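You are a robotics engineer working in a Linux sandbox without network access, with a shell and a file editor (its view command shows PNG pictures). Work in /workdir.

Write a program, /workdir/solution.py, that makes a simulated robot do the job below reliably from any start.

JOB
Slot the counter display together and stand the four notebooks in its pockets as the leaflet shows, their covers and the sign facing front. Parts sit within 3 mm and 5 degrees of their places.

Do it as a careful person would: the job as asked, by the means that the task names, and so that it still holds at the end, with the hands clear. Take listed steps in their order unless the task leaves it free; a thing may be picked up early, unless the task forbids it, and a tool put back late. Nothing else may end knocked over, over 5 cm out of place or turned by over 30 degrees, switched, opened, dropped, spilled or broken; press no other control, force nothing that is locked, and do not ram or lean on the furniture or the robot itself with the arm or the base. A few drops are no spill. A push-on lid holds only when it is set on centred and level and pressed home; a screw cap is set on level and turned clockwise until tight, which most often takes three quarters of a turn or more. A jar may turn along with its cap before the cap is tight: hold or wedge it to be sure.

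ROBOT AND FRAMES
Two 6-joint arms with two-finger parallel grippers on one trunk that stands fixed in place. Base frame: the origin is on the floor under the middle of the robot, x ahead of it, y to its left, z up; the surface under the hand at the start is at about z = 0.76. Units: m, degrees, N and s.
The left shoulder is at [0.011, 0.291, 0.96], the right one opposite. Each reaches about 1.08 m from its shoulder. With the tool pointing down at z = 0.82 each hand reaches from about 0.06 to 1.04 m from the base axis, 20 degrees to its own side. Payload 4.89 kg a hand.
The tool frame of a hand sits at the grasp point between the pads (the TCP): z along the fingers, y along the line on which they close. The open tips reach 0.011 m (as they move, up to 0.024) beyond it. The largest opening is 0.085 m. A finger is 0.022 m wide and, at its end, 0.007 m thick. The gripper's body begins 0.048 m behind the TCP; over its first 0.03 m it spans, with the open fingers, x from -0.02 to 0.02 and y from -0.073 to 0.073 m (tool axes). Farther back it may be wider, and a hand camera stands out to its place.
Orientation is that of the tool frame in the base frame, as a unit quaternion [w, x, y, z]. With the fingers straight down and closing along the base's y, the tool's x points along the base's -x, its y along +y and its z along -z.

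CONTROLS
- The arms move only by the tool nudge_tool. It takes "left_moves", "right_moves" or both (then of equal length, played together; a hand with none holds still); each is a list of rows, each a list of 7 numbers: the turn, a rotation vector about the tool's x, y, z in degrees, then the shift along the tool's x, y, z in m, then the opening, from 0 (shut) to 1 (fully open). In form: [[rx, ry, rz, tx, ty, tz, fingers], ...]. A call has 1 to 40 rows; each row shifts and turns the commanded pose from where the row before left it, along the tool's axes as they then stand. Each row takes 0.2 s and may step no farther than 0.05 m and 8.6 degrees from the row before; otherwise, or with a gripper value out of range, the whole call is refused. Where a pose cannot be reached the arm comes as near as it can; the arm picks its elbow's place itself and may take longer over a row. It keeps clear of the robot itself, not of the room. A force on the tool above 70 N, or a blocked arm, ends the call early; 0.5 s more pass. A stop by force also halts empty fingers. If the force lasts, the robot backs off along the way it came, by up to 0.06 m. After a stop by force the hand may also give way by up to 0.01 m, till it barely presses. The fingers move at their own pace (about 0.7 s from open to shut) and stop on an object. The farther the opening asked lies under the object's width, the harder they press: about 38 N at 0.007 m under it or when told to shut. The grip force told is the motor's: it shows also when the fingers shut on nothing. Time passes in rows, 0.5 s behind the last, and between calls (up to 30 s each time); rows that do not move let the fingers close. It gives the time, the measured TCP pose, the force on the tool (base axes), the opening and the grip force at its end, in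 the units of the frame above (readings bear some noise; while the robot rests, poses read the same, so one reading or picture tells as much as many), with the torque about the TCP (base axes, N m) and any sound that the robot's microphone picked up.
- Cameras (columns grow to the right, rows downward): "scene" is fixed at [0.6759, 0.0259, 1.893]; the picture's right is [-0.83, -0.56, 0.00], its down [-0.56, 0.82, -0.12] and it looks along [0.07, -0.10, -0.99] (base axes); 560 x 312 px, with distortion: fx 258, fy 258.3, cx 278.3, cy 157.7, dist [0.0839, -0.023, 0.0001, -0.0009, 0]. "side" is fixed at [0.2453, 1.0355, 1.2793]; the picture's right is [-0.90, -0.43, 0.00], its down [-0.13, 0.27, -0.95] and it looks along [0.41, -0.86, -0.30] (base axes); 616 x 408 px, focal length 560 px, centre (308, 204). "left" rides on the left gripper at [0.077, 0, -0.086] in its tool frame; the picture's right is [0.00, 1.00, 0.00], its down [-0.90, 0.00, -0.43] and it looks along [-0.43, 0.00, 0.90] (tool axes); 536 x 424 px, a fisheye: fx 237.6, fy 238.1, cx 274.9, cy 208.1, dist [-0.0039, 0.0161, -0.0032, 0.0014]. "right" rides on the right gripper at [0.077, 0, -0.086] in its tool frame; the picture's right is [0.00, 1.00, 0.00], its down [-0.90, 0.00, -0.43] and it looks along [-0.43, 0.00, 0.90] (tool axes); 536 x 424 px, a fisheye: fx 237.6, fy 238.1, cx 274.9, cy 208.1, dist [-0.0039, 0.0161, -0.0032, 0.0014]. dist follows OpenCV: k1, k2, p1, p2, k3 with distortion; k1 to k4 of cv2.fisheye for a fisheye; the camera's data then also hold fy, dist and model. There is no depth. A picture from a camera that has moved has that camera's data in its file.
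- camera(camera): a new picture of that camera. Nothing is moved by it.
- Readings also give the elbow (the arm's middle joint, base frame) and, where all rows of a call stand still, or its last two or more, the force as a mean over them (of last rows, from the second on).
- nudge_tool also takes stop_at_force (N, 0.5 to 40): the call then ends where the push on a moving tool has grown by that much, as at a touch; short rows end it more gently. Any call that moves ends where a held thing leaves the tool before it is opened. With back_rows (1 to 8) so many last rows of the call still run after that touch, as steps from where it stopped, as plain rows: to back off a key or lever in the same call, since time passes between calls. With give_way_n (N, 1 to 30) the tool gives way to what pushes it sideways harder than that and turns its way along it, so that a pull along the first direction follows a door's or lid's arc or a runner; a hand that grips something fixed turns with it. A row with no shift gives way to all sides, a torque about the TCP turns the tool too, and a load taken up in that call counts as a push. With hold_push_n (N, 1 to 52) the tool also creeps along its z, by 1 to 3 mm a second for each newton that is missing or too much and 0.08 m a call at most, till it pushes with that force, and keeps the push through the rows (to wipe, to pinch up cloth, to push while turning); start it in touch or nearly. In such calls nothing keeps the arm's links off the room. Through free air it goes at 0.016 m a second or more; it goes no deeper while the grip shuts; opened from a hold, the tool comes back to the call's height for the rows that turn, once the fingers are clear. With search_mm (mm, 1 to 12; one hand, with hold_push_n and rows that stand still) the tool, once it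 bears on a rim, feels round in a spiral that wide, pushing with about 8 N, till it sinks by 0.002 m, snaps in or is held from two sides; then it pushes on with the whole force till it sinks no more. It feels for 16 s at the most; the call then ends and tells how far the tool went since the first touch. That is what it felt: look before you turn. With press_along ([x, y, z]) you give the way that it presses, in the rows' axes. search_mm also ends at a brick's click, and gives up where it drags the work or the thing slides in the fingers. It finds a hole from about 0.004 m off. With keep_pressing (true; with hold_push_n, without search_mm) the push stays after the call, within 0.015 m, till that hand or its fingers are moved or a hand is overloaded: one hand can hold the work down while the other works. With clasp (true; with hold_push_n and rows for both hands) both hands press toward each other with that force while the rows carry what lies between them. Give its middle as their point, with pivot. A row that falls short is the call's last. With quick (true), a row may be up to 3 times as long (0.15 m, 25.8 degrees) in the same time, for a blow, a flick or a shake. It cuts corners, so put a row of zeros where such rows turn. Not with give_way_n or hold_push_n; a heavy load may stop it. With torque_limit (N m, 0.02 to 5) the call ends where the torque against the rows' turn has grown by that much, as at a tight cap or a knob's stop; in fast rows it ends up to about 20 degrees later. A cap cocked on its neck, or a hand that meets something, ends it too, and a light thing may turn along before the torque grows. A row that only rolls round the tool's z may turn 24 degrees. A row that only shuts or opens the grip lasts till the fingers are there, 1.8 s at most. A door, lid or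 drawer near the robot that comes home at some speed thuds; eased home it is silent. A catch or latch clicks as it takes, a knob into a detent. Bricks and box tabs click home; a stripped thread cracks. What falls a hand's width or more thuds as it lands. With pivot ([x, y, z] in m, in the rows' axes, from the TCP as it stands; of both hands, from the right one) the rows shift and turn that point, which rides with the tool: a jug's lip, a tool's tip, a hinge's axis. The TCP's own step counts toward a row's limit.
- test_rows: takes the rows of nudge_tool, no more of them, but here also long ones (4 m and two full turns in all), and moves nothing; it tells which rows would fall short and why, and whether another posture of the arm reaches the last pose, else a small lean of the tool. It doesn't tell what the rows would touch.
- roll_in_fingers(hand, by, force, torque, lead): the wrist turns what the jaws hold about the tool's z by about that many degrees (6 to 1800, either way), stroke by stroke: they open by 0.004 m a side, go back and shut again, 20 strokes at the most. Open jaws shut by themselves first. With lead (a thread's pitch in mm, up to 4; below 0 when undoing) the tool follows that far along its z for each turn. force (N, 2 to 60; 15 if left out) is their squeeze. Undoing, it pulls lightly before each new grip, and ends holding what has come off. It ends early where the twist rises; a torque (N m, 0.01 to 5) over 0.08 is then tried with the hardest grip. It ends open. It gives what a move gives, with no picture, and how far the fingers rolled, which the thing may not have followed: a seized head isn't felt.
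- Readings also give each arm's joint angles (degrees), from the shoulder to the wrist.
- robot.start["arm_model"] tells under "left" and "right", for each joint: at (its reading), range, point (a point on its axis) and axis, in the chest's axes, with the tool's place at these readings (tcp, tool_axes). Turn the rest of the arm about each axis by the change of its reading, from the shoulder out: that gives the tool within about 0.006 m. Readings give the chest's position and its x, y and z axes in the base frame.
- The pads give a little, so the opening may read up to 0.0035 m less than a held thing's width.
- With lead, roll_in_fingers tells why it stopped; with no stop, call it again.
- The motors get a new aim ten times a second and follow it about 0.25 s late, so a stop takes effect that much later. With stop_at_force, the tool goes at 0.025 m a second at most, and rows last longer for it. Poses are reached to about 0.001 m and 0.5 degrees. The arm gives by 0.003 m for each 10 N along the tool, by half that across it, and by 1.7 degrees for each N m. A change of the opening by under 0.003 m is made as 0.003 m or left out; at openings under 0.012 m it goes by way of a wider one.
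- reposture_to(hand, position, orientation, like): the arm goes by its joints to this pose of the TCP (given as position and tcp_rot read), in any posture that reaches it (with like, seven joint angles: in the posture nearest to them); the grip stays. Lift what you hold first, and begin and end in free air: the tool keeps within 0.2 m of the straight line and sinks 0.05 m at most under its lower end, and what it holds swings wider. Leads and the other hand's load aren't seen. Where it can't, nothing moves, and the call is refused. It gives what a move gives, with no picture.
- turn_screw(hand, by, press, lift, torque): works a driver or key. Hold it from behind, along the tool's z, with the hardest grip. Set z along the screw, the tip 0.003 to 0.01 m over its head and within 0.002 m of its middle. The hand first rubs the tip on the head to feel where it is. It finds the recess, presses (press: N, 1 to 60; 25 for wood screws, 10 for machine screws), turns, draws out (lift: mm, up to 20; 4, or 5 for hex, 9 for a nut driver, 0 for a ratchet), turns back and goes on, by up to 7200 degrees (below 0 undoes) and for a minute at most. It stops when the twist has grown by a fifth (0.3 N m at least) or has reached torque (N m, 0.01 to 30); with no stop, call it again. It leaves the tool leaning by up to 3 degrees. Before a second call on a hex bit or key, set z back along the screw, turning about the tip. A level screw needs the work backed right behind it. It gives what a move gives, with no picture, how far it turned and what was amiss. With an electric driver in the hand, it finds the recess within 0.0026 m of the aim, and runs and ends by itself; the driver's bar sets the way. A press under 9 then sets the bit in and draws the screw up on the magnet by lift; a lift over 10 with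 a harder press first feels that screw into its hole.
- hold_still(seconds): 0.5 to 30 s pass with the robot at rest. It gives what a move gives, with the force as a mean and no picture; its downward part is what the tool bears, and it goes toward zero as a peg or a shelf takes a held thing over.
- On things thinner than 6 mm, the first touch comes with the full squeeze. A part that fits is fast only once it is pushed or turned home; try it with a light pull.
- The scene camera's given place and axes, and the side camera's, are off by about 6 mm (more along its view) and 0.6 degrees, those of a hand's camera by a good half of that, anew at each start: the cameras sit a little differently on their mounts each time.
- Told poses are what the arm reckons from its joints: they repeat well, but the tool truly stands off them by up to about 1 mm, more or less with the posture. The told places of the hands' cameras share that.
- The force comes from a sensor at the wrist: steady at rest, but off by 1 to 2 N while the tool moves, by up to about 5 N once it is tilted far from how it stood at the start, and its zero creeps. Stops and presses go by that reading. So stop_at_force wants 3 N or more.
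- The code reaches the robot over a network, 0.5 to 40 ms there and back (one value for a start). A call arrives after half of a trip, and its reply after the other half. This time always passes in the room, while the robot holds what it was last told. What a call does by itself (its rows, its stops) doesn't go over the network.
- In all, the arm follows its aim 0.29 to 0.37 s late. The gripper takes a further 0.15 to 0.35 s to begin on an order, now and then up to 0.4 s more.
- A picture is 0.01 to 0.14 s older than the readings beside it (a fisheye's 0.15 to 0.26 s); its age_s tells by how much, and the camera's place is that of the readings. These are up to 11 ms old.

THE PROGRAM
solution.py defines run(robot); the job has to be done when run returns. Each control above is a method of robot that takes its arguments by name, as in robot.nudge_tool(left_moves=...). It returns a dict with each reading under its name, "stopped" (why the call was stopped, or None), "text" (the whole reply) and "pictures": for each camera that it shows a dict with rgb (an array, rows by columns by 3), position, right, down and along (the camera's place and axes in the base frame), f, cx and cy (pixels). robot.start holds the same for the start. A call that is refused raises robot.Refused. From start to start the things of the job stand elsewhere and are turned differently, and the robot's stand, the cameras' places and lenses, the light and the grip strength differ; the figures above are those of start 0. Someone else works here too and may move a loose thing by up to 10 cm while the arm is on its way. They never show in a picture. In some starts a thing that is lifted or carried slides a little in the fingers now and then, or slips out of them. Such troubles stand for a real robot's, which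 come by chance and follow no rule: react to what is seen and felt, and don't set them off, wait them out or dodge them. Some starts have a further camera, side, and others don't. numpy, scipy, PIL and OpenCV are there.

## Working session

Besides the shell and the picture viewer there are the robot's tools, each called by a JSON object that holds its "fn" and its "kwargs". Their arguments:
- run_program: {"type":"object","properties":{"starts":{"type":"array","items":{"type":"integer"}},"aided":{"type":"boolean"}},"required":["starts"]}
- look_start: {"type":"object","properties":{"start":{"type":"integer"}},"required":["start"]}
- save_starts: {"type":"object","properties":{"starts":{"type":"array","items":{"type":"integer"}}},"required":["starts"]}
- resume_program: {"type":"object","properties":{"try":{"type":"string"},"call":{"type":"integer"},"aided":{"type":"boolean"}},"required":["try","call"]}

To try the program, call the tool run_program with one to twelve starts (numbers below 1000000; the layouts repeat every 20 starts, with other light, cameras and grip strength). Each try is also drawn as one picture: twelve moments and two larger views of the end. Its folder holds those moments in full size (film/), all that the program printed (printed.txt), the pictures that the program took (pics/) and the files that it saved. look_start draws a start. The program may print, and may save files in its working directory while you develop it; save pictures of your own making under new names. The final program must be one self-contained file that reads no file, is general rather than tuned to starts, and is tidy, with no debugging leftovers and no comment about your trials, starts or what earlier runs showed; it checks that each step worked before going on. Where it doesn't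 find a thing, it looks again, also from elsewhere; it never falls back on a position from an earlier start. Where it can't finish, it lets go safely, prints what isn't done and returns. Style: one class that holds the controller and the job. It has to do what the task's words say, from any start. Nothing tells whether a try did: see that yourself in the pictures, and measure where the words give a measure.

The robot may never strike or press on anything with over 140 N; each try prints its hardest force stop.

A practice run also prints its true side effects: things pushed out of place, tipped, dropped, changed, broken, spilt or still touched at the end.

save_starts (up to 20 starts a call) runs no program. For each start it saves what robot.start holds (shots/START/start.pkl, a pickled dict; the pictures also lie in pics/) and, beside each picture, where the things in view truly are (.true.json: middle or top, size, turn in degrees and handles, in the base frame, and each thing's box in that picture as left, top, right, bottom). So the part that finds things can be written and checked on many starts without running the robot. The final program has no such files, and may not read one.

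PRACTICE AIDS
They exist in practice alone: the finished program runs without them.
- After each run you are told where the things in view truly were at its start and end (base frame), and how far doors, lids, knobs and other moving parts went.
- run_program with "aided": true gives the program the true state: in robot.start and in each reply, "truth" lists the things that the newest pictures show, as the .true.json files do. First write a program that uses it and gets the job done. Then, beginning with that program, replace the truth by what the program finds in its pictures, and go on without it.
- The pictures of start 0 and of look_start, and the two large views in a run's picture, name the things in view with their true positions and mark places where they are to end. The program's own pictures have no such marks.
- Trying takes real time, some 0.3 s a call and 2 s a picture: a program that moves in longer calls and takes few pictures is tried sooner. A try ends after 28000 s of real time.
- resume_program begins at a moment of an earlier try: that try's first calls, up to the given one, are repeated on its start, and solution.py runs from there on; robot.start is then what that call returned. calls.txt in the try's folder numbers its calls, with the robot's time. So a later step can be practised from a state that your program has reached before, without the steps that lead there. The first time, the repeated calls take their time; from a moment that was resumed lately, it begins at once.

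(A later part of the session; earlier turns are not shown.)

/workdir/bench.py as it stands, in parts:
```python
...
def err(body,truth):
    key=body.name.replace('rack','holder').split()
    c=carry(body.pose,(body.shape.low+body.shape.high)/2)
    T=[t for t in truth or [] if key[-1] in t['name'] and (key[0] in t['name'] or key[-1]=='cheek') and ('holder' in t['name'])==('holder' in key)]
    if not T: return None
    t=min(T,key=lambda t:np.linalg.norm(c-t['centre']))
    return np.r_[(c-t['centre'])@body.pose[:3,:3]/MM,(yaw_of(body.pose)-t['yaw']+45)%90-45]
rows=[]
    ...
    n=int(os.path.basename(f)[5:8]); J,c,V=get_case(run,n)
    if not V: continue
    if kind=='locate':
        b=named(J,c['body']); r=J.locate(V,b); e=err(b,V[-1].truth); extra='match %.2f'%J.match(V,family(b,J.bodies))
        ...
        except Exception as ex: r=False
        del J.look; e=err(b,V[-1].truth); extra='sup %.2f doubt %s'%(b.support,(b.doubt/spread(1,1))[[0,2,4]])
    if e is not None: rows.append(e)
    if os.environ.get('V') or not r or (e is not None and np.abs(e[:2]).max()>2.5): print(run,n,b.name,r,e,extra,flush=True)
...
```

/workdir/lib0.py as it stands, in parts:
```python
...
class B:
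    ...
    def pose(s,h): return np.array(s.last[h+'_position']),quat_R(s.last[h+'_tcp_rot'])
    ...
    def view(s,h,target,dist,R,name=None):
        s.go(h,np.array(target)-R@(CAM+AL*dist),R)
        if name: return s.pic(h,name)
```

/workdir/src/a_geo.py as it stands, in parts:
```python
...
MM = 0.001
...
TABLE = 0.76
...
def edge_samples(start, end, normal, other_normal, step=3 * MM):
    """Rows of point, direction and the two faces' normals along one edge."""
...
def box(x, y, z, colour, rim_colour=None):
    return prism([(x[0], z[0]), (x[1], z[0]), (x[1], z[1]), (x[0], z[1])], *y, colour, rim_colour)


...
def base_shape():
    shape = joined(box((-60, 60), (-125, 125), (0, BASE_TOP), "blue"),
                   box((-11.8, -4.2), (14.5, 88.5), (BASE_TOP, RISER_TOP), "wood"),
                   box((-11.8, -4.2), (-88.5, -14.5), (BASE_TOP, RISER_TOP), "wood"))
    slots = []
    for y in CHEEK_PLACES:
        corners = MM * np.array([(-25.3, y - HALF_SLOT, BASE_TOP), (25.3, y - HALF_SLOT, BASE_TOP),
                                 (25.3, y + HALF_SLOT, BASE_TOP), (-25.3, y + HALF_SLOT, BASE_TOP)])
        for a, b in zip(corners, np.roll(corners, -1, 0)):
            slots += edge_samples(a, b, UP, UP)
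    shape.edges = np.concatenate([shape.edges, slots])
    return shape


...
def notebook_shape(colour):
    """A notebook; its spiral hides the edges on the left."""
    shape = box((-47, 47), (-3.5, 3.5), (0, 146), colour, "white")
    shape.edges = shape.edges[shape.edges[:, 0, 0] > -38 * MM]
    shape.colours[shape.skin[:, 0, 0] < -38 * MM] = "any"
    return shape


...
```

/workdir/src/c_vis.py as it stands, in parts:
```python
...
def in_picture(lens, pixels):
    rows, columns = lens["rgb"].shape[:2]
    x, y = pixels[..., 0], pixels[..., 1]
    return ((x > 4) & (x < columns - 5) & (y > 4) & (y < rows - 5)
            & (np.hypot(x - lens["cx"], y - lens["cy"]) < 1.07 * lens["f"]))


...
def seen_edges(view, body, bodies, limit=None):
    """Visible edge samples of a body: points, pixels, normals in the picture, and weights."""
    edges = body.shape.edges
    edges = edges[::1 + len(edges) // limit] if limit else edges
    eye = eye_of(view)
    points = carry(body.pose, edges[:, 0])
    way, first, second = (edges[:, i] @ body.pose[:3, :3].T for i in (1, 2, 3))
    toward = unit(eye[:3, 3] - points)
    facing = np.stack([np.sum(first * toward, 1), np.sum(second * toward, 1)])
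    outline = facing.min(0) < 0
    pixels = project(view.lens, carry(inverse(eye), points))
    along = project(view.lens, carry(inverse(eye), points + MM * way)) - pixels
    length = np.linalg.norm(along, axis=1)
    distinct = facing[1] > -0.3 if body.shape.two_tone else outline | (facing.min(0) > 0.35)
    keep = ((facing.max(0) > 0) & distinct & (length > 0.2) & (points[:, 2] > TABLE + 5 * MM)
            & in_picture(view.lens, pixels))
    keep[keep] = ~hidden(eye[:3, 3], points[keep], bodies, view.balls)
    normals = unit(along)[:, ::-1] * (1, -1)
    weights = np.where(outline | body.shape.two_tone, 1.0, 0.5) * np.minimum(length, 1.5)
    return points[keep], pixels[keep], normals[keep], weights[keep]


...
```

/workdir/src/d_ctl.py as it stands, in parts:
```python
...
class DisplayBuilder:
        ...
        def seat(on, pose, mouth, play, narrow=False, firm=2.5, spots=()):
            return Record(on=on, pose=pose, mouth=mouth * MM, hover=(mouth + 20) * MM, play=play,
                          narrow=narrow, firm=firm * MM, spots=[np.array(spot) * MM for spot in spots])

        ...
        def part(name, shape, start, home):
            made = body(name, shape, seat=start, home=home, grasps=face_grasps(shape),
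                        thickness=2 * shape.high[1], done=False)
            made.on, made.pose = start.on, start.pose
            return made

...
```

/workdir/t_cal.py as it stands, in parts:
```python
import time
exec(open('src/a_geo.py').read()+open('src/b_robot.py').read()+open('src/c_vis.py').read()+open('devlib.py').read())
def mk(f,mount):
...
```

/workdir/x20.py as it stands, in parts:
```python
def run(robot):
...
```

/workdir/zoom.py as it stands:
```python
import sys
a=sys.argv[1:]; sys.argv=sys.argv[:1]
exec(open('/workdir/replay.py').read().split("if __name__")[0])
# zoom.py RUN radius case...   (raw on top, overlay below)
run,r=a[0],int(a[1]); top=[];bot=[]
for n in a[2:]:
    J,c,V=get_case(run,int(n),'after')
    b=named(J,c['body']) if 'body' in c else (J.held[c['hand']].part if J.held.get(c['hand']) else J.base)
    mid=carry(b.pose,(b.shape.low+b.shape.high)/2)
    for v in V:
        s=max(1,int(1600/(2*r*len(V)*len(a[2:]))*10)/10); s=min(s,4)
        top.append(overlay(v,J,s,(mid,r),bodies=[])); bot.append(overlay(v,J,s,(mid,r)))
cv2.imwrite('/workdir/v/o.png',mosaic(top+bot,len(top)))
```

```bash
cd /workdir && python3 - <<'EOF'
import re
s=open('src/a_geo.py').read()
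s=s.replace("""    shape.edges = np.concatenate([shape.edges, slots])
    return shape""","""    shape.edges = np.concatenate([shape.edges[shape.edges[:, 0, 2] > 5 * MM], slots])
    return shape""")
open('src/a_geo.py','w').write(s)
s=open('src/c_vis.py').read()
s=s.replace("""    keep = ((facing.max(0) > 0) & distinct & (length > 0.2) & (points[:, 2] > TABLE + 5 * MM)
            & in_picture(view.lens, pixels))""","""    keep = (facing.max(0) > 0) & distinct & (length > 0.2) & in_picture(view.lens, pixels)""")
open('src/c_vis.py','w').write(s)
s=open('bench.py').read()
s=s.replace("""    if e is not None: rows.append(e)""","""    if e is not None and kind!='locate':
        o=seat.on if kind=='hold' else b.seat.on; eo=err(o,V[-1].truth)
        if eo is not None: e[:3]-=(o.pose[:3,:3]@eo[:3])@b.pose[:3,:3]; extra+=' rel'
    if e is not None: rows.append(e); by.setdefault(b.name,[]).append(e)""").replace("rows=[]","rows=[]; by={}")
s+="for k,v in by.items(): print(k,len(v),np.median(v,0),np.std(v,0))\n"
open('bench.py','w').write(s)
EOF
(V=1 python3 bench.py hold 013 > /tmp/b1.txt & V=1 python3 bench.py seated 013 > /tmp/b2.txt; wait); awk 'NR%4==0' /tmp/b1.txt | cut -c1-140 | head -60; tail -12 /tmp/b1.txt; cat /tmp/b2.txt | cut -c1-170
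```

```text
013_start0 18 middle cheek True [-0.08 -0.08  0.71 -0.07] sup 0.82 doubt [0.41 0.41 0.37] rel
013_start0 28 low panel True [-0.2  -0.57 -0.08  0.09] sup 0.88 doubt [0.21 0.36 0.17] rel
013_start0 38 tall panel True [ 0.38 -0.02 -0.84 -0.02] sup 0.83 doubt [0.33 0.34 0.16] rel
013_start0 50 red notebook True [-0.13 -1.    0.29  0.15] sup 0.77 doubt [0.56 0.5  0.2 ] rel
013_start0 60 purple notebook True [-0.67 -0.84 -0.23 -0.16] sup 0.73 doubt [0.59 0.61 0.22] rel
013_start0 67 orange notebook True [ 0.5  -0.38  0.37  0.18] sup 0.81 doubt [1.26 0.8  0.61] rel
013_start0 71 orange notebook True [ 0.2   0.35 -0.19 -0.  ] sup 0.74 doubt [0.96 0.87 0.54] rel
013_start0 75 orange notebook True [-0.03  0.38  0.42 -0.39] sup 0.76 doubt [0.97 0.87 0.54] rel
013_start0 82 sign True [-8.04 -0.86 -0.94 -0.18] sup 0.59 doubt [0.57 3.77 0.27] rel
013_start0 86 sign True [-6.24 -0.15  4.73 -0.14] sup 0.56 doubt [0.72 0.72 0.58] rel
013_start0 90 sign True [-0.99  0.13 11.5  -0.18] sup 0.61 doubt [0.6  2.83 0.37] rel
013_start0 94 sign True [ 4.33  1.   19.12  0.06] sup 0.57 doubt [0.71 1.2  0.37] rel
013_start0 98 sign True [-0.72 -0.2  21.85 -0.27] sup 0.59 doubt [0.65 3.27 0.42] rel
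013_start0 102 sign True [ 4.78  0.34 22.27  0.07] sup 0.58 doubt [0.89 4.82 0.62] rel
013_start2 18 middle cheek True [-0.18 -0.14  0.12  0.21] sup 0.80 doubt [0.38 0.4  0.34] rel
013_start2 28 low panel True [ 0.2  -0.12 -0.51 -0.32] sup 0.82 doubt [0.3  0.43 0.22] rel
013_start2 38 sign True [ 0.17  0.45 -0.   -0.41] sup 0.78 doubt [0.4 0.5 0.2] rel
013_start2 50 green notebook True [-1.11 -0.95  1.24  0.26] sup 0.75 doubt [0.75 0.65 0.35] rel
013_start2 60 purple notebook True [-0.45 -0.33 -0.4  -0.24] sup 0.80 doubt [0.95 0.82 0.38] rel
013_start2 67 orange notebook True [-0.09 -0.1   0.55 -0.03] sup 0.76 doubt [0.74 0.64 0.37] rel
013_start2 71 orange notebook True [ 1.    0.4   0.64 -0.32] sup 0.72 doubt [1.08 0.55 0.4 ] rel
013_start2 78 sign True [-1.21  0.66  0.1  -0.1 ] sup 0.79 doubt [0.76 1.62 0.37] rel
013_start5 18 middle cheek True [-0.4   0.45 -0.12 -0.42] sup 0.79 doubt [0.38 0.4  0.36] rel
013_start8 18 middle cheek True [ 0.28 -0.07 -0.07 -0.35] sup 0.82 doubt [0.51 0.33 0.41] rel
013_start8 28 low panel True [ 0.14  0.31 -0.04 -0.1 ] sup 0.87 doubt [0.43 0.46 0.26] rel
013_start8 38 sign True [-0.21 -0.34  0.25 -0.53] sup 0.89 doubt [0.39 0.47 0.19] rel
013_start8 50 green notebook True [-0.21  0.54 -1.19 -0.09] sup 0.78 doubt [0.56 0.42 0.3 ] rel
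013_start8 54 green notebook True [-1.02 -0.1   0.19 -0.07] sup 0.80 doubt [0.57 0.37 0.25] rel
013_start8 64 purple notebook True [-0.6   0.4   0.41 -0.41] sup 0.87 doubt [0.63 0.35 0.36] rel
013_start8 71 orange notebook True [-0.43  0.2   0.73 -0.2 ] sup 0.82 doubt [0.51 0.53 0.21] rel
013_start8 78 orange notebook True [ 0.73  0.39 -0.2  -0.19] sup 0.59 doubt [0.8  0.5  0.38] rel
013_start8 82 orange notebook True [ 1.02 -0.09 -0.31 -0.29] sup 0.67 doubt [0.71 0.54 0.28] rel
013_start8 86 orange notebook True [ 1.3  -0.57 -0.11 -0.05] sup 0.63 doubt [0.71 0.54 0.28] rel
013_start8 90 orange notebook True [ 1.56 -1.07  0.75  0.03] sup 0.72 doubt [0.72 0.58 0.28] rel
013_start8 94 orange notebook True [ 1.35 -0.91  0.57 -0.46] sup 0.63 doubt [0.83 0.5  0.38] rel
013_start8 98 orange notebook True [ 1.23 -0.68  0.56 -0.48] sup 0.69 doubt [0.81 0.54 0.34] rel
013_start8 102 orange notebook True [ 1.37  0.06  0.92 -0.42] sup 0.69 doubt [0.7  0.5  0.27] rel
013_start8 106 orange notebook True [ 1.59 -0.07  0.25 -0.3 ] sup 0.56 doubt [0.83 0.49 0.39] rel
013_start8 110 orange notebook True [ 0.85 -0.01 -0.53 -0.19] sup 0.75 doubt [0.73 0.54 0.28] rel
013_start8 114 orange notebook True [ 1.17 -0.26  0.05 -0.2 ] sup 0.72 doubt [0.74 0.51 0.28] rel
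013_start8 118 orange notebook True [ 1.49 -0.43  0.18 -0.36] sup 0.66 doubt [0.73 0.53 0.28] rel
013_start8 122 orange notebook True [ 1.2  -0.91  0.41 -0.17] sup 0.62 doubt [0.77 0.45 0.36] rel
right cheek 6 [ 0.01 -0.16  0.12 -0.07] [0.33 0.33 0.17 0.1 ]
green notebook 10 [-0.57 -0.27 -0.29 -0.14] [0.63 0.71 0.69 0.23]
sign 31 [-1.08 -0.06  4.73 -0.15] [4.02 0.5  9.53 0.22]
168 mean [-0.16 -0.1   1.75 -0.16] rms [2.08 0.53 5.59 0.26] max [10.22  1.56 24.16  0.62]
left cheek 8 [ 0.22  0.25  0.68 -0.11] [0.2  0.33 0.4  0.03]
middle cheek 8 [-0.13  0.11  0.06 -0.04] [0.28 0.33 0.28 0.23]
right cheek 6 [ 0.01 -0.16  0.12 -0.07] [0.33 0.33 0.17 0.1 ]
low panel 6 [ 0.17  0.04 -0.03 -0.08] [0.22 0.34 0.27 0.17]
medium panel 6 [ 0.13  0.24 -0.34 -0.14] [0.27 0.4  0.34 0.25]
tall panel 6 [-0.2   0.   -0.64 -0.09] [0.39 0.25 0.48 0.07]
green notebook 10 [-0.57 -0.27 -0.29 -0.14] [0.63 0.71 0.69 0.23]
red notebook 6 [-0.46 -0.27  0.18  0.02] [0.24 0.54 0.48 0.09]
purple notebook 11 [-0.6  -0.1   0.   -0.32] [0.62 0.67 1.32 0.15]
orange notebook 70 [ 0.89 -0.11  0.3  -0.21] [0.65 0.5  0.42 0.2 ]
sign 31 [-1.08 -0.06  4.73 -0.15] [4.02 0.5  9.53 0.22]
013_start0 14 left cheek True [-0.05  0.01  0.91 -0.4 ] sup 0.68 [-0.26 -0.25  0.78] [-0.35 -0.01 -0.28] doubt [0.57 0.38 0.79 0.36 0.6  0.26] rel
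013_start0 19 middle cheek True [ 0.06 -0.16  0.68 -0.26] sup 0.73 [ 0.29 -0.13  0.68] [-0.01 -0.27 -0.16] doubt [0.55 0.37 0.74 0.35 0.59 0.24] rel
013_start0 24 right cheek True [-0.13 -0.23  0.2  -0.47] sup 0.75 [ 0.26 -0.37  0.32] [-0.2  -0.23 -0.37] doubt [0.54 0.44 0.8  0.33 0.55 0.25] rel
013_start0 29 low panel True [-0.13  0.23 -0.15  0.02] sup 0.89 [ 0.76 -0.34  0.35] [-1.16 -0.08 -0.16] doubt [0.5  0.42 0.62 0.32 0.29 0.28] rel
013_start0 34 medium panel True [-1.19 -0.01  0.4  -0.55] sup 0.80 [ 0.11 -0.24  0.36] [-0.26 -0.53 -0.7 ] doubt [1.67 2.29 1.59 1.2  1.11 1.11] rel
013_start0 39 tall panel False [-2.   -1.12 -0.94 -0.17] sup 0.38 [ 0.65 -1.29 -0.48] [-0.1  -1.78 -0.19] doubt [1.82 2.37 1.97 1.33 1.36 1.24] rel
013_start0 41 tall panel True [-0.18  0.    0.93 -0.27] sup 0.73 [ 0.92 -0.75  1.44] [-0.7  -0.17 -0.14] doubt [0.56 1.42 1.81 0.97 0.35 0.26] rel
013_start0 47 green notebook True [-0.1  -1.32 -0.37 -0.24] sup 0.87 [ 0.68 -0.13 -0.41] [-0.1  -0.15 -0.02] doubt [1.22 1.38 0.42 0.55 0.51 0.22] rel
013_start0 52 red notebook True [-1.04 -1.96 -0.27 -0.43] sup 0.83 [ 0.51 -2.66 -0.26] [-1.24  0.03 -0.17] doubt [0.82 0.57 0.37 0.25 0.36 0.22] rel
013_start0 57 purple notebook False [-1.7  -4.28  1.73 -2.91] sup 0.47 [-0.03 -0.07  1.72] [ 0.03 -1.14 -2.76] doubt [1.25 2.75 0.37 1.09 0.53 0.35] rel
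013_start0 62 purple notebook True [ 1.13 -0.07 -0.35 -0.54] sup 0.74 [ 1.62  0.93 -0.32] [-0.16 -0.79 -0.34] doubt [1.34 0.56 0.37 0.24 0.51 0.24] rel
013_start0 76 orange notebook True [-0.02 -1.09  0.3  -0.46] sup 0.90 [-0.52  0.4   0.25] [-0.35 -0.05 -0.22] doubt [1.25 0.33 0.36 0.18 0.54 0.25] rel
013_start2 14 left cheek True [-0.02  0.52  0.76 -0.41] sup 0.67 [ 0.11 -0.07  0.69] [ 0.47 -0.18 -0.4 ] doubt [0.63 0.37 0.88 0.35 0.65 0.25] rel
013_start2 19 middle cheek True [ 0.1   0.02  0.59 -0.11] sup 0.66 [ 0.44 -0.04  0.59] [-0.1  -0.41 -0.07] doubt [0.67 0.41 0.86 0.37 0.67 0.25] rel
013_start2 24 right cheek True [-0.14  0.54  0.4  -0.26] sup 0.69 [ 0.2  -0.21  0.5 ] [ 0.27 -0.14 -0.14] doubt [0.63 0.43 0.96 0.33 0.65 0.25] rel
013_start2 29 low panel True [ 0.26  0.5  -0.37 -0.12] sup 0.82 [ 0.26 -0.21  0.17] [-1.52  0.04 -0.05] doubt [0.42 0.29 0.54 0.22 0.35 0.23] rel
013_start2 34 medium panel True [-0.58  0.45  0.88  0.04] sup 0.77 [0.24 0.47 0.85] [0.13 0.18 0.1 ] doubt [1.39 0.87 1.46 1.   1.05 0.67] rel
013_start2 39 sign True [ 0.79  1.98 -0.01 -0.16] sup 0.58 [-0.2   0.15  0.66] [ 0.18 -0.1   0.13] doubt [0.36 0.56 0.55 0.21 0.2  0.14] rel
013_start2 44 tall panel False [-1.56 -0.23 -0.52 -0.22] sup 0.34 [ 1.07 -1.12 -0.03] [-0.8  -1.82 -0.16] doubt [1.79 2.37 2.05 1.36 1.46 1.25] rel
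013_start2 46 tall panel True [-0.46  0.67  0.51 -0.15] sup 0.74 [ 0.35 -0.52  1.01] [-1.15  0.18  0.  ] doubt [0.57 1.29 1.6  0.95 0.37 0.27] rel
013_start2 51 green notebook True [-2.   -1.52  0.5  -0.33] sup 0.62 [-0.38  0.05  0.55] [ 0.3  -0.19 -0.23] doubt [1.32 1.72 0.4  0.69 0.55 0.27] rel
013_start2 56 red notebook True [-2.1  -1.83  0.63 -1.71] sup 0.54 [-1.31 -1.62  0.47] [-0.64 -0.36 -1.57] doubt [1.05 0.47 0.43 0.23 0.53 0.27] rel
013_start2 61 purple notebook True [-1.06 -0.49 -0.   -0.09] sup 0.81 [ 0.35 -0.28  0.08] [ 0.03 -0.06  0.05] doubt [1.42 0.32 0.38 0.18 0.54 0.23] rel
013_start2 74 orange notebook True [-0.77 -0.49  0.01  0.1 ] sup 0.81 [ 0.71 -1.24 -0.08] [-0.54 -0.09  0.21] doubt [1.3  0.34 0.36 0.17 0.48 0.21] rel
013_start2 79 sign True [-0.84 -0.79 -1.34 -0.23] sup 0.67 [ 0.63 -2.39 -0.77] [-0.7  -0.28 -0.2 ] doubt [1.04 0.97 1.53 0.35 0.3  0.25] rel
013_start5 14 left cheek True [ 0.31  0.3   0.3  -0.51] sup 0.67 [-0.55 -0.3   1.24] [-0.74  0.79 -0.41] doubt [0.6  0.39 0.78 0.37 0.64 0.26] rel
013_start5 19 middle cheek False [-0.63 -3.18  0.06  1.71] sup 0.39 [ 0.38 -0.34  0.  ] [ 0.97 -1.11  1.85] doubt [1.12 0.87 1.27 0.77 1.17 0.38] rel
013_start5 21 middle cheek False [-0.72 -2.56 -1.94  1.57] sup 0.36 [ 0.32 -0.47 -1.95] [ 0.07 -1.13  1.7 ] doubt [0.91 0.57 1.6  0.51 0.89 0.35] rel
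013_start5 23 middle cheek False [-0.45 -1.84 -3.01  1.47] sup 0.38 [ 0.65 -0.23 -3.  ] [-0.48 -1.2   1.58] doubt [0.92 0.85 1.73 0.9  0.99 0.37] rel
013_start5 25 middle cheek False [ 0.72 -1.56 -1.99  1.73] sup 0.42 [ 0.   -0.08 -1.98] [-0.65  0.87  1.85] doubt [0.83 0.83 1.05 0.73 0.9  0.35] rel
013_start8 14 left cheek True [ 0.17 -0.13  0.91  0.04] sup 0.81 [-0.34  0.5   0.92] [-0.45  0.22  0.22] doubt [0.51 0.38 0.74 0.27 0.54 0.21] rel
013_start8 19 middle cheek True [ 0.03  0.13  0.51 -0.48] sup 0.75 [0.14 0.06 0.51] [-0.11 -0.14 -0.51] doubt [0.5  0.39 0.53 0.33 0.45 0.23] rel
013_start8 24 right cheek True [ 0.11 -0.19  0.48 -0.16] sup 0.80 [ 0.23 -0.15  0.54] [ 0.03 -0.14 -0.16] doubt [0.55 0.4  0.81 0.32 0.59 0.25] rel
013_start8 29 low panel True [ 0.64  0.07  0.06 -0.16] sup 0.88 [ 0.73 -0.82  0.52] [-1.77  0.09  0.1 ] doubt [0.4  0.29 0.61 0.21 0.41 0.23] rel
013_start8 34 medium panel True [-0.7  -0.14  0.87 -0.41] sup 0.88 [ 0.41 -1.43  1.82] [-1.7  -0.29 -0.33] doubt [0.95 0.9  1.78 1.01 1.15 0.6 ] rel
013_start8 40 sign True [ 0.45 -0.65  1.21 -0.41] sup 0.89 [ 0.04 -0.27  0.85] [-0.29  0.2   0.06] doubt [0.33 0.25 0.35 0.15 0.17 0.12] rel
013_start8 45 tall panel False [-3.75 -0.79 -1.86 -0.75] sup 0.55 [-2.39 -0.06 -1.39] [ 0.89 -0.44 -0.53] doubt [1.57 2.27 2.38 1.34 1.73 1.  ] rel
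013_start8 47 tall panel True [-0.78  0.96 -0.04 -0.46] sup 0.74 [0.31 0.26 0.45] [-0.6  -0.16 -0.27] doubt [1.44 2.19 1.91 1.11 1.36 0.88] rel
013_start8 55 green notebook True [-0.2   0.13 -0.45  0.2 ] sup 0.86 [-0.06  0.25 -0.44] [-0.07 -0.53  0.31] doubt [0.85 0.48 0.35 0.21 0.35 0.25] rel
013_start8 60 red notebook True [-0.3   0.07 -0.46  0.21] sup 0.87 [ 0.33 -1.72 -0.61] [-0.6  -0.15  0.41] doubt [0.88 1.51 0.34 0.61 0.36 0.26] rel
013_start8 68 purple notebook True [-1.17 -0.53  0.13  0.87] sup 0.77 [ 0.1  -0.72  0.15] [-0.28  0.15  1.02] doubt [1.19 0.63 0.38 0.19 0.44 0.58] rel
013_start8 73 orange notebook True [ 0.53  0.95  0.33 -0.5 ] sup 0.87 [1.52 0.85 0.94] [ 0.   -0.21 -0.12] doubt [0.82 1.35 0.52 0.54 0.35 0.24] rel
42 mean [-0.46 -0.47  0.   -0.15] rms [1.03 1.24 0.93 0.8 ] max [3.75 4.28 3.01 2.91]
left cheek 4 [ 0.08  0.15  0.83 -0.41] [0.15 0.25 0.25 0.21]
middle cheek 7 [ 0.03 -1.56  0.06  1.47] [0.47 1.23 1.42 0.95]
right cheek 3 [-0.13 -0.19  0.4  -0.26] [0.11 0.35 0.12 0.13]
low panel 3 [ 0.26  0.23 -0.15 -0.12] [0.31 0.18 0.18 0.08]
medium panel 3 [-0.7  -0.01  0.87 -0.41] [0.27 0.25 0.22 0.25]
tall panel 6 [-1.17 -0.12 -0.28 -0.24] [1.2  0.74 0.93 0.21]
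green notebook 3 [-0.2  -1.32 -0.37 -0.24] [0.87 0.74 0.43 0.23]
red notebook 3 [-1.04 -1.83 -0.27 -0.43] [0.74 0.93 0.47 0.8 ]
purple notebook 4 [-1.12 -0.51  0.06 -0.32] [1.08 1.7  0.8  1.39]
orange notebook 3 [-0.02 -0.49  0.3  -0.46] [0.53 0.86 0.15 0.27]
sign 3 [ 0.45 -0.65 -0.01 -0.23] [0.7  1.28 1.04 0.11]
```

```bash
cd /workdir && python3 - <<'EOF'
s=open('src/a_geo.py').read()
s=s.replace('''    """A notebook; its spiral hides the edges on the left."""
    shape = box((-47, 47), (-3.5, 3.5), (0, 146), colour, "white")
    shape.edges = shape.edges[shape.edges[:, 0, 0] > -38 * MM]
''','''    """A notebook; on the left its covers end within the spiral."""
    shape = box((-47, 47), (-3.5, 3.5), (0, 146), colour, "white")
    spine = [edge_samples((-41.5 * MM, 3.5 * MM * side, 0), (-41.5 * MM, 3.5 * MM * side, 0.146),
                          (0, side, 0), (0, side, 0)) for side in (-1, 1)]
    shape.edges = np.concatenate([shape.edges[shape.edges[:, 0, 0] > -38 * MM], *spine])
''')
open('src/a_geo.py','w').write(s)
s=open('bench.py').read()
s=s.replace("    if not V: continue\n","    if not V or (os.environ.get('P') and os.environ['P'] not in (c.get('body') or J.held[c['hand']].part.name)): continue\n")
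s=s.replace("by.setdefault(b.name,[])","by.setdefault(b.name+(run[3:] if os.environ.get('P') else ''),[])")
open('bench.py','w').write(s)
EOF
(P=notebook python3 bench.py hold 013 > /tmp/b1.txt & P=notebook python3 bench.py hold 013 ", *spine]=>]" > /tmp/b2.txt; wait); cat /tmp/b1.txt /tmp/b2.txt | cut -c1-170
```

```text
97 mean [ 0.45 -0.24  0.29 -0.15] rms [0.84 0.59 0.73 0.27] max [1.77 1.61 4.24 0.64]
green notebook_start0 3 [ 0.62 -1.06 -0.83 -0.48] [0.17 0.22 0.31 0.3 ]
red notebook_start0 2 [-0.27 -0.92  0.07  0.02] [0.51 0.09 0.18 0.14]
purple notebook_start0 4 [-0.24 -0.79 -0.11 -0.33] [0.51 0.08 0.12 0.12]
orange notebook_start0 11 [ 0.25  0.04  0.23 -0.  ] [0.6  0.31 0.45 0.19]
green notebook_start2 2 [-0.78 -0.73  0.8   0.  ] [0.09 0.25 0.44 0.31]
red notebook_start2 2 [-0.19 -0.26  0.91  0.04] [0.03 0.27 0.29 0.01]
purple notebook_start2 2 [ 0.05 -0.18  0.1  -0.21] [0.   0.06 0.01 0.01]
orange notebook_start2 10 [-0.26 -0.1   0.67 -0.09] [0.52 0.4  0.46 0.3 ]
green notebook_start8 5 [-0.22  0.36 -0.39 -0.06] [0.24 0.27 0.42 0.05]
red notebook_start8 2 [-0.15  0.49 -0.1   0.14] [0.06 0.29 0.09 0.01]
purple notebook_start8 5 [-0.56  0.67  0.61 -0.38] [0.68 0.15 1.43 0.2 ]
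orange notebook_start8 49 [ 0.97 -0.35  0.35 -0.2 ] [0.41 0.46 0.44 0.18]
97 mean [ 0.4  -0.22  0.23 -0.18] rms [0.92 0.59 0.69 0.28] max [1.94 1.56 4.15 0.62]
green notebook_start0 3 [ 0.34 -1.06 -0.85 -0.5 ] [0.17 0.22 0.32 0.28]
red notebook_start0 2 [-0.53 -0.92  0.06  0.  ] [0.4  0.09 0.23 0.15]
purple notebook_start0 4 [-0.5  -0.8  -0.32 -0.36] [0.39 0.1  0.12 0.12]
orange notebook_start0 11 [ 0.19  0.    0.31 -0.  ] [0.34 0.32 0.34 0.18]
green notebook_start2 2 [-1.11 -0.7   0.8  -0.07] [0.   0.26 0.45 0.32]
red notebook_start2 2 [-0.46 -0.27  0.96 -0.01] [0.02 0.3  0.27 0.02]
purple notebook_start2 2 [-0.34 -0.21 -0.2  -0.25] [0.11 0.11 0.2  0.01]
orange notebook_start2 10 [-0.32 -0.1   0.55 -0.13] [0.44 0.47 0.24 0.25]
green notebook_start8 5 [-0.69  0.41 -0.36 -0.11] [0.28 0.27 0.47 0.04]
red notebook_start8 2 [-0.46  0.32  0.02  0.06] [0.14 0.15 0.05 0.04]
purple notebook_start8 5 [-0.74  0.68  0.43 -0.37] [0.81 0.15 1.47 0.19]
orange notebook_start8 49 [ 1.06 -0.26  0.24 -0.23] [0.43 0.49 0.44 0.18]
```

```bash
cd /workdir && sed -i "s/extra='sup %.2f doubt %s'%(b.support,(b.doubt\/spread(1,1))\[\[0,2,4\]\])/extra='sup %.2f doubt %s'%(b.support,(b.doubt\/spread(1,1))[[0,2,4]])+' W %s n %d'%(agreement(V[1:2],[b],J.bodies,np.eye(4)[None])[:,0],seen_edges(V[1],b,J.bodies)[3].sum())/" bench.py && (V=1 python3 bench.py hold 013_start0,013_start5 > /tmp/b1.txt & V=1 python3 bench.py hold 013_start2,013_start8 > /tmp/b2.txt; wait); cat /tmp/b1.txt /tmp/b2.txt | grep " W " | awk '{k=$1 $3 $4; c[k]++; if (c[k]<=2 || $3=="sign" && c[k]<6) print}' | sed 's/True.*sup/sup/' | cut -c1-170
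```

```text
013_start0 12 left cheek sup 0.84 doubt [0.44 0.36 0.31] W [0.91 0.71] n 156 rel
013_start0 13 left cheek sup 0.84 doubt [0.45 0.33 0.32] W [0.91 0.69] n 147 rel
013_start0 17 middle cheek sup 0.85 doubt [0.38 0.4  0.34] W [0.93 0.61] n 145 rel
013_start0 18 middle cheek sup 0.82 doubt [0.41 0.41 0.37] W [0.91 0.58] n 133 rel
013_start0 22 right cheek sup 0.82 doubt [0.39 0.39 0.33] W [0.93 0.61] n 146 rel
013_start0 23 right cheek sup 0.84 doubt [0.4  0.42 0.35] W [0.92 0.65] n 131 rel
013_start0 27 low panel sup 0.88 doubt [0.21 0.35 0.15] W [0.97 0.69] n 176 rel
013_start0 28 low panel sup 0.88 doubt [0.21 0.36 0.17] W [0.97 0.73] n 190 rel
013_start0 32 medium panel sup 0.80 doubt [0.23 0.34 0.12] W [0.98 0.6 ] n 218 rel
013_start0 33 medium panel sup 0.87 doubt [0.24 0.31 0.13] W [0.98 0.72] n 218 rel
013_start0 37 tall panel sup 0.83 doubt [0.34 0.37 0.16] W [0.98 0.6 ] n 254 rel
013_start0 38 tall panel sup 0.83 doubt [0.33 0.34 0.16] W [0.99 0.6 ] n 247 rel
013_start0 44 green notebook sup 0.66 doubt [0.61 0.66 0.27] W [0.88 0.53] n 112 rel
013_start0 45 green notebook sup 0.72 doubt [0.56 0.63 0.24] W [0.88 0.57] n 112 rel
013_start0 50 red notebook sup 0.79 doubt [0.47 0.5  0.2 ] W [0.91 0.63] n 128 rel
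013_start0 51 red notebook sup 0.80 doubt [0.46 0.46 0.16] W [0.91 0.64] n 124 rel
013_start0 55 purple notebook sup 0.82 doubt [0.53 0.71 0.26] W [0.89 0.58] n 99 rel
013_start0 56 purple notebook sup 0.83 doubt [0.55 0.68 0.28] W [0.89 0.59] n 87 rel
013_start0 65 orange notebook sup 0.78 doubt [0.65 0.88 0.32] W [0.84 0.49] n 79 rel
013_start0 66 orange notebook sup 0.75 doubt [0.7  0.88 0.36] W [0.83 0.51] n 73 rel
013_start0 79 sign sup 0.61 doubt [0.62 1.32 0.29] W [0.92 0.23] n 49 rel
013_start0 80 sign sup 0.62 doubt [0.61 3.19 0.28] W [0.93 0.23] n 41 rel
013_start0 81 sign sup 0.65 doubt [0.62 3.14 0.29] W [0.95 0.2 ] n 42 rel
013_start0 82 sign sup 0.59 doubt [0.59 3.76 0.28] W [0.94 0.22] n 42 rel
013_start0 83 sign sup 0.59 doubt [0.6  2.13 0.28] W [0.93 0.22] n 45 rel
013_start0 102 sign False [ 4.    0.25 23.86  0.16] sup 0.45 doubt [1.09 2.59 0.6 ] W [0.91 0.18] n 47 rel
013_start5 12 left cheek sup 0.81 doubt [0.43 0.34 0.31] W [0.9  0.67] n 153 rel
013_start5 13 left cheek sup 0.80 doubt [0.44 0.33 0.32] W [0.88 0.66] n 145 rel
013_start5 17 middle cheek sup 0.80 doubt [0.37 0.39 0.33] W [0.91 0.65] n 140 rel
013_start5 18 middle cheek sup 0.79 doubt [0.38 0.4  0.36] W [0.87 0.61] n 127 rel
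013_start2 12 left cheek sup 0.80 doubt [0.43 0.5  0.35] W [0.91 0.65] n 156 rel
013_start2 13 left cheek sup 0.83 doubt [0.47 0.49 0.38] W [0.9  0.62] n 145 rel
013_start2 17 middle cheek sup 0.80 doubt [0.36 0.41 0.32] W [0.92 0.62] n 141 rel
013_start2 18 middle cheek sup 0.80 doubt [0.38 0.4  0.34] W [0.91 0.61] n 130 rel
013_start2 22 right cheek sup 0.80 doubt [0.37 0.43 0.32] W [0.93 0.57] n 143 rel
013_start2 23 right cheek sup 0.83 doubt [0.4  0.44 0.35] W [0.93 0.58] n 131 rel
013_start2 27 low panel sup 0.82 doubt [0.32 0.41 0.2 ] W [0.97 0.63] n 183 rel
013_start2 28 low panel sup 0.82 doubt [0.3  0.43 0.22] W [0.97 0.65] n 180 rel
013_start2 32 medium panel sup 0.82 doubt [0.35 0.49 0.2 ] W [0.98 0.55] n 186 rel
013_start2 33 medium panel sup 0.78 doubt [0.33 0.47 0.22] W [0.98 0.58] n 202 rel
013_start2 37 sign sup 0.77 doubt [0.43 0.51 0.19] W [0.97 0.7 ] n 214 rel
013_start2 38 sign sup 0.78 doubt [0.4 0.5 0.2] W [0.97 0.71] n 222 rel
013_start2 42 tall panel sup 0.69 doubt [0.39 0.59 0.17] W [0.99 0.46] n 199 rel
013_start2 43 tall panel sup 0.77 doubt [0.38 0.58 0.18] W [0.99 0.59] n 226 rel
013_start2 49 green notebook sup 0.67 doubt [0.58 0.68 0.26] W [0.88 0.5 ] n 112 rel
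013_start2 50 green notebook sup 0.76 doubt [0.57 0.64 0.27] W [0.88 0.53] n 111 rel
013_start2 54 red notebook sup 0.84 doubt [0.44 0.57 0.18] W [0.9  0.61] n 124 rel
013_start2 55 red notebook sup 0.82 doubt [0.45 0.55 0.19] W [0.9  0.63] n 120 rel
013_start2 59 purple notebook sup 0.82 doubt [0.55 0.86 0.23] W [0.88 0.47] n 87 rel
013_start2 60 purple notebook sup 0.79 doubt [0.55 0.79 0.25] W [0.86 0.42] n 83 rel
013_start2 64 orange notebook sup 0.77 doubt [0.52 0.65 0.23] W [0.84 0.58] n 97 rel
013_start2 65 orange notebook sup 0.73 doubt [0.58 0.59 0.22] W [0.82 0.56] n 87 rel
013_start2 77 sign sup 0.83 doubt [0.7  1.16 0.43] W [0.95 0.61] n 54 rel
013_start2 78 sign sup 0.79 doubt [0.74 1.56 0.38] W [0.86 0.56] n 50 rel
013_start8 12 left cheek sup 0.83 doubt [0.48 0.36 0.37] W [0.89 0.75] n 110 rel
013_start8 13 left cheek sup 0.82 doubt [0.49 0.34 0.36] W [0.84 0.7 ] n 104 rel
013_start8 17 middle cheek sup 0.84 doubt [0.48 0.31 0.38] W [0.88 0.59] n 120 rel
013_start8 18 middle cheek sup 0.82 doubt [0.51 0.33 0.41] W [0.86 0.54] n 107 rel
013_start8 22 right cheek sup 0.86 doubt [0.35 0.31 0.27] W [0.93 0.66] n 146 rel
013_start8 23 right cheek sup 0.88 doubt [0.37 0.32 0.29] W [0.92 0.72] n 139 rel
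013_start8 27 low panel sup 0.84 doubt [0.45 0.45 0.26] W [0.97 0.64] n 143 rel
013_start8 28 low panel sup 0.87 doubt [0.43 0.46 0.26] W [0.97 0.64] n 138 rel
013_start8 32 medium panel sup 0.84 doubt [0.42 0.48 0.23] W [0.98 0.55] n 155 rel
013_start8 33 medium panel sup 0.87 doubt [0.43 0.49 0.24] W [0.98 0.63] n 161 rel
013_start8 37 sign sup 0.90 doubt [0.38 0.48 0.18] W [0.96 0.84] n 250 rel
013_start8 38 sign sup 0.89 doubt [0.39 0.47 0.19] W [0.98 0.79] n 258 rel
013_start8 39 sign sup 0.88 doubt [0.39 0.47 0.18] W [0.97 0.8 ] n 256 rel
013_start8 43 tall panel sup 0.83 doubt [0.3  0.53 0.18] W [0.99 0.6 ] n 205 rel
013_start8 44 tall panel sup 0.86 doubt [0.26 0.51 0.17] W [0.99 0.66] n 207 rel
013_start8 50 green notebook sup 0.80 doubt [0.46 0.42 0.21] W [0.89 0.58] n 112 rel
013_start8 51 green notebook sup 0.81 doubt [0.47 0.41 0.23] W [0.89 0.61] n 113 rel
013_start8 58 red notebook sup 0.79 doubt [0.49 0.76 0.21] W [0.91 0.67] n 126 rel
013_start8 59 red notebook sup 0.79 doubt [0.52 0.71 0.22] W [0.91 0.67] n 125 rel
013_start8 63 purple notebook sup 0.84 doubt [0.49 0.33 0.24] W [0.89 0.48] n 77 rel
013_start8 64 purple notebook sup 0.85 doubt [0.52 0.32 0.25] W [0.86 0.52] n 69 rel
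013_start8 71 orange notebook sup 0.84 doubt [0.41 0.51 0.17] W [0.86 0.66] n 131 rel
013_start8 72 orange notebook sup 0.84 doubt [0.42 0.48 0.18] W [0.86 0.65] n 126 rel
```

```bash
cd /workdir && grep purple /tmp/b2.txt | grep start8 | cut -c1-150; python3 zoom.py 013_start8 120 64 67
```

```text
013_start8 63 purple notebook True [-1.23  0.85  0.59 -0.31] sup 0.84 doubt [0.49 0.33 0.24] W [0.89 0.48] n 77 rel
013_start8 64 purple notebook True [-0.56  0.39  0.61 -0.41] sup 0.85 doubt [0.52 0.32 0.25] W [0.86 0.52] n 69 rel
013_start8 65 purple notebook True [ 0.47  0.76  4.24 -0.4 ] sup 0.76 doubt [0.98 0.35 0.43] W [0.77 0.47] n 27 rel
013_start8 66 purple notebook True [-0.5   0.67  1.45 -0.38] sup 0.81 doubt [0.55 0.44 0.27] W [0.87 0.49] n 69 rel
013_start8 67 purple notebook True [-1.47  0.62  0.47  0.11] sup 0.82 doubt [0.53 0.33 0.25] W [0.9  0.51] n 68 rel
```

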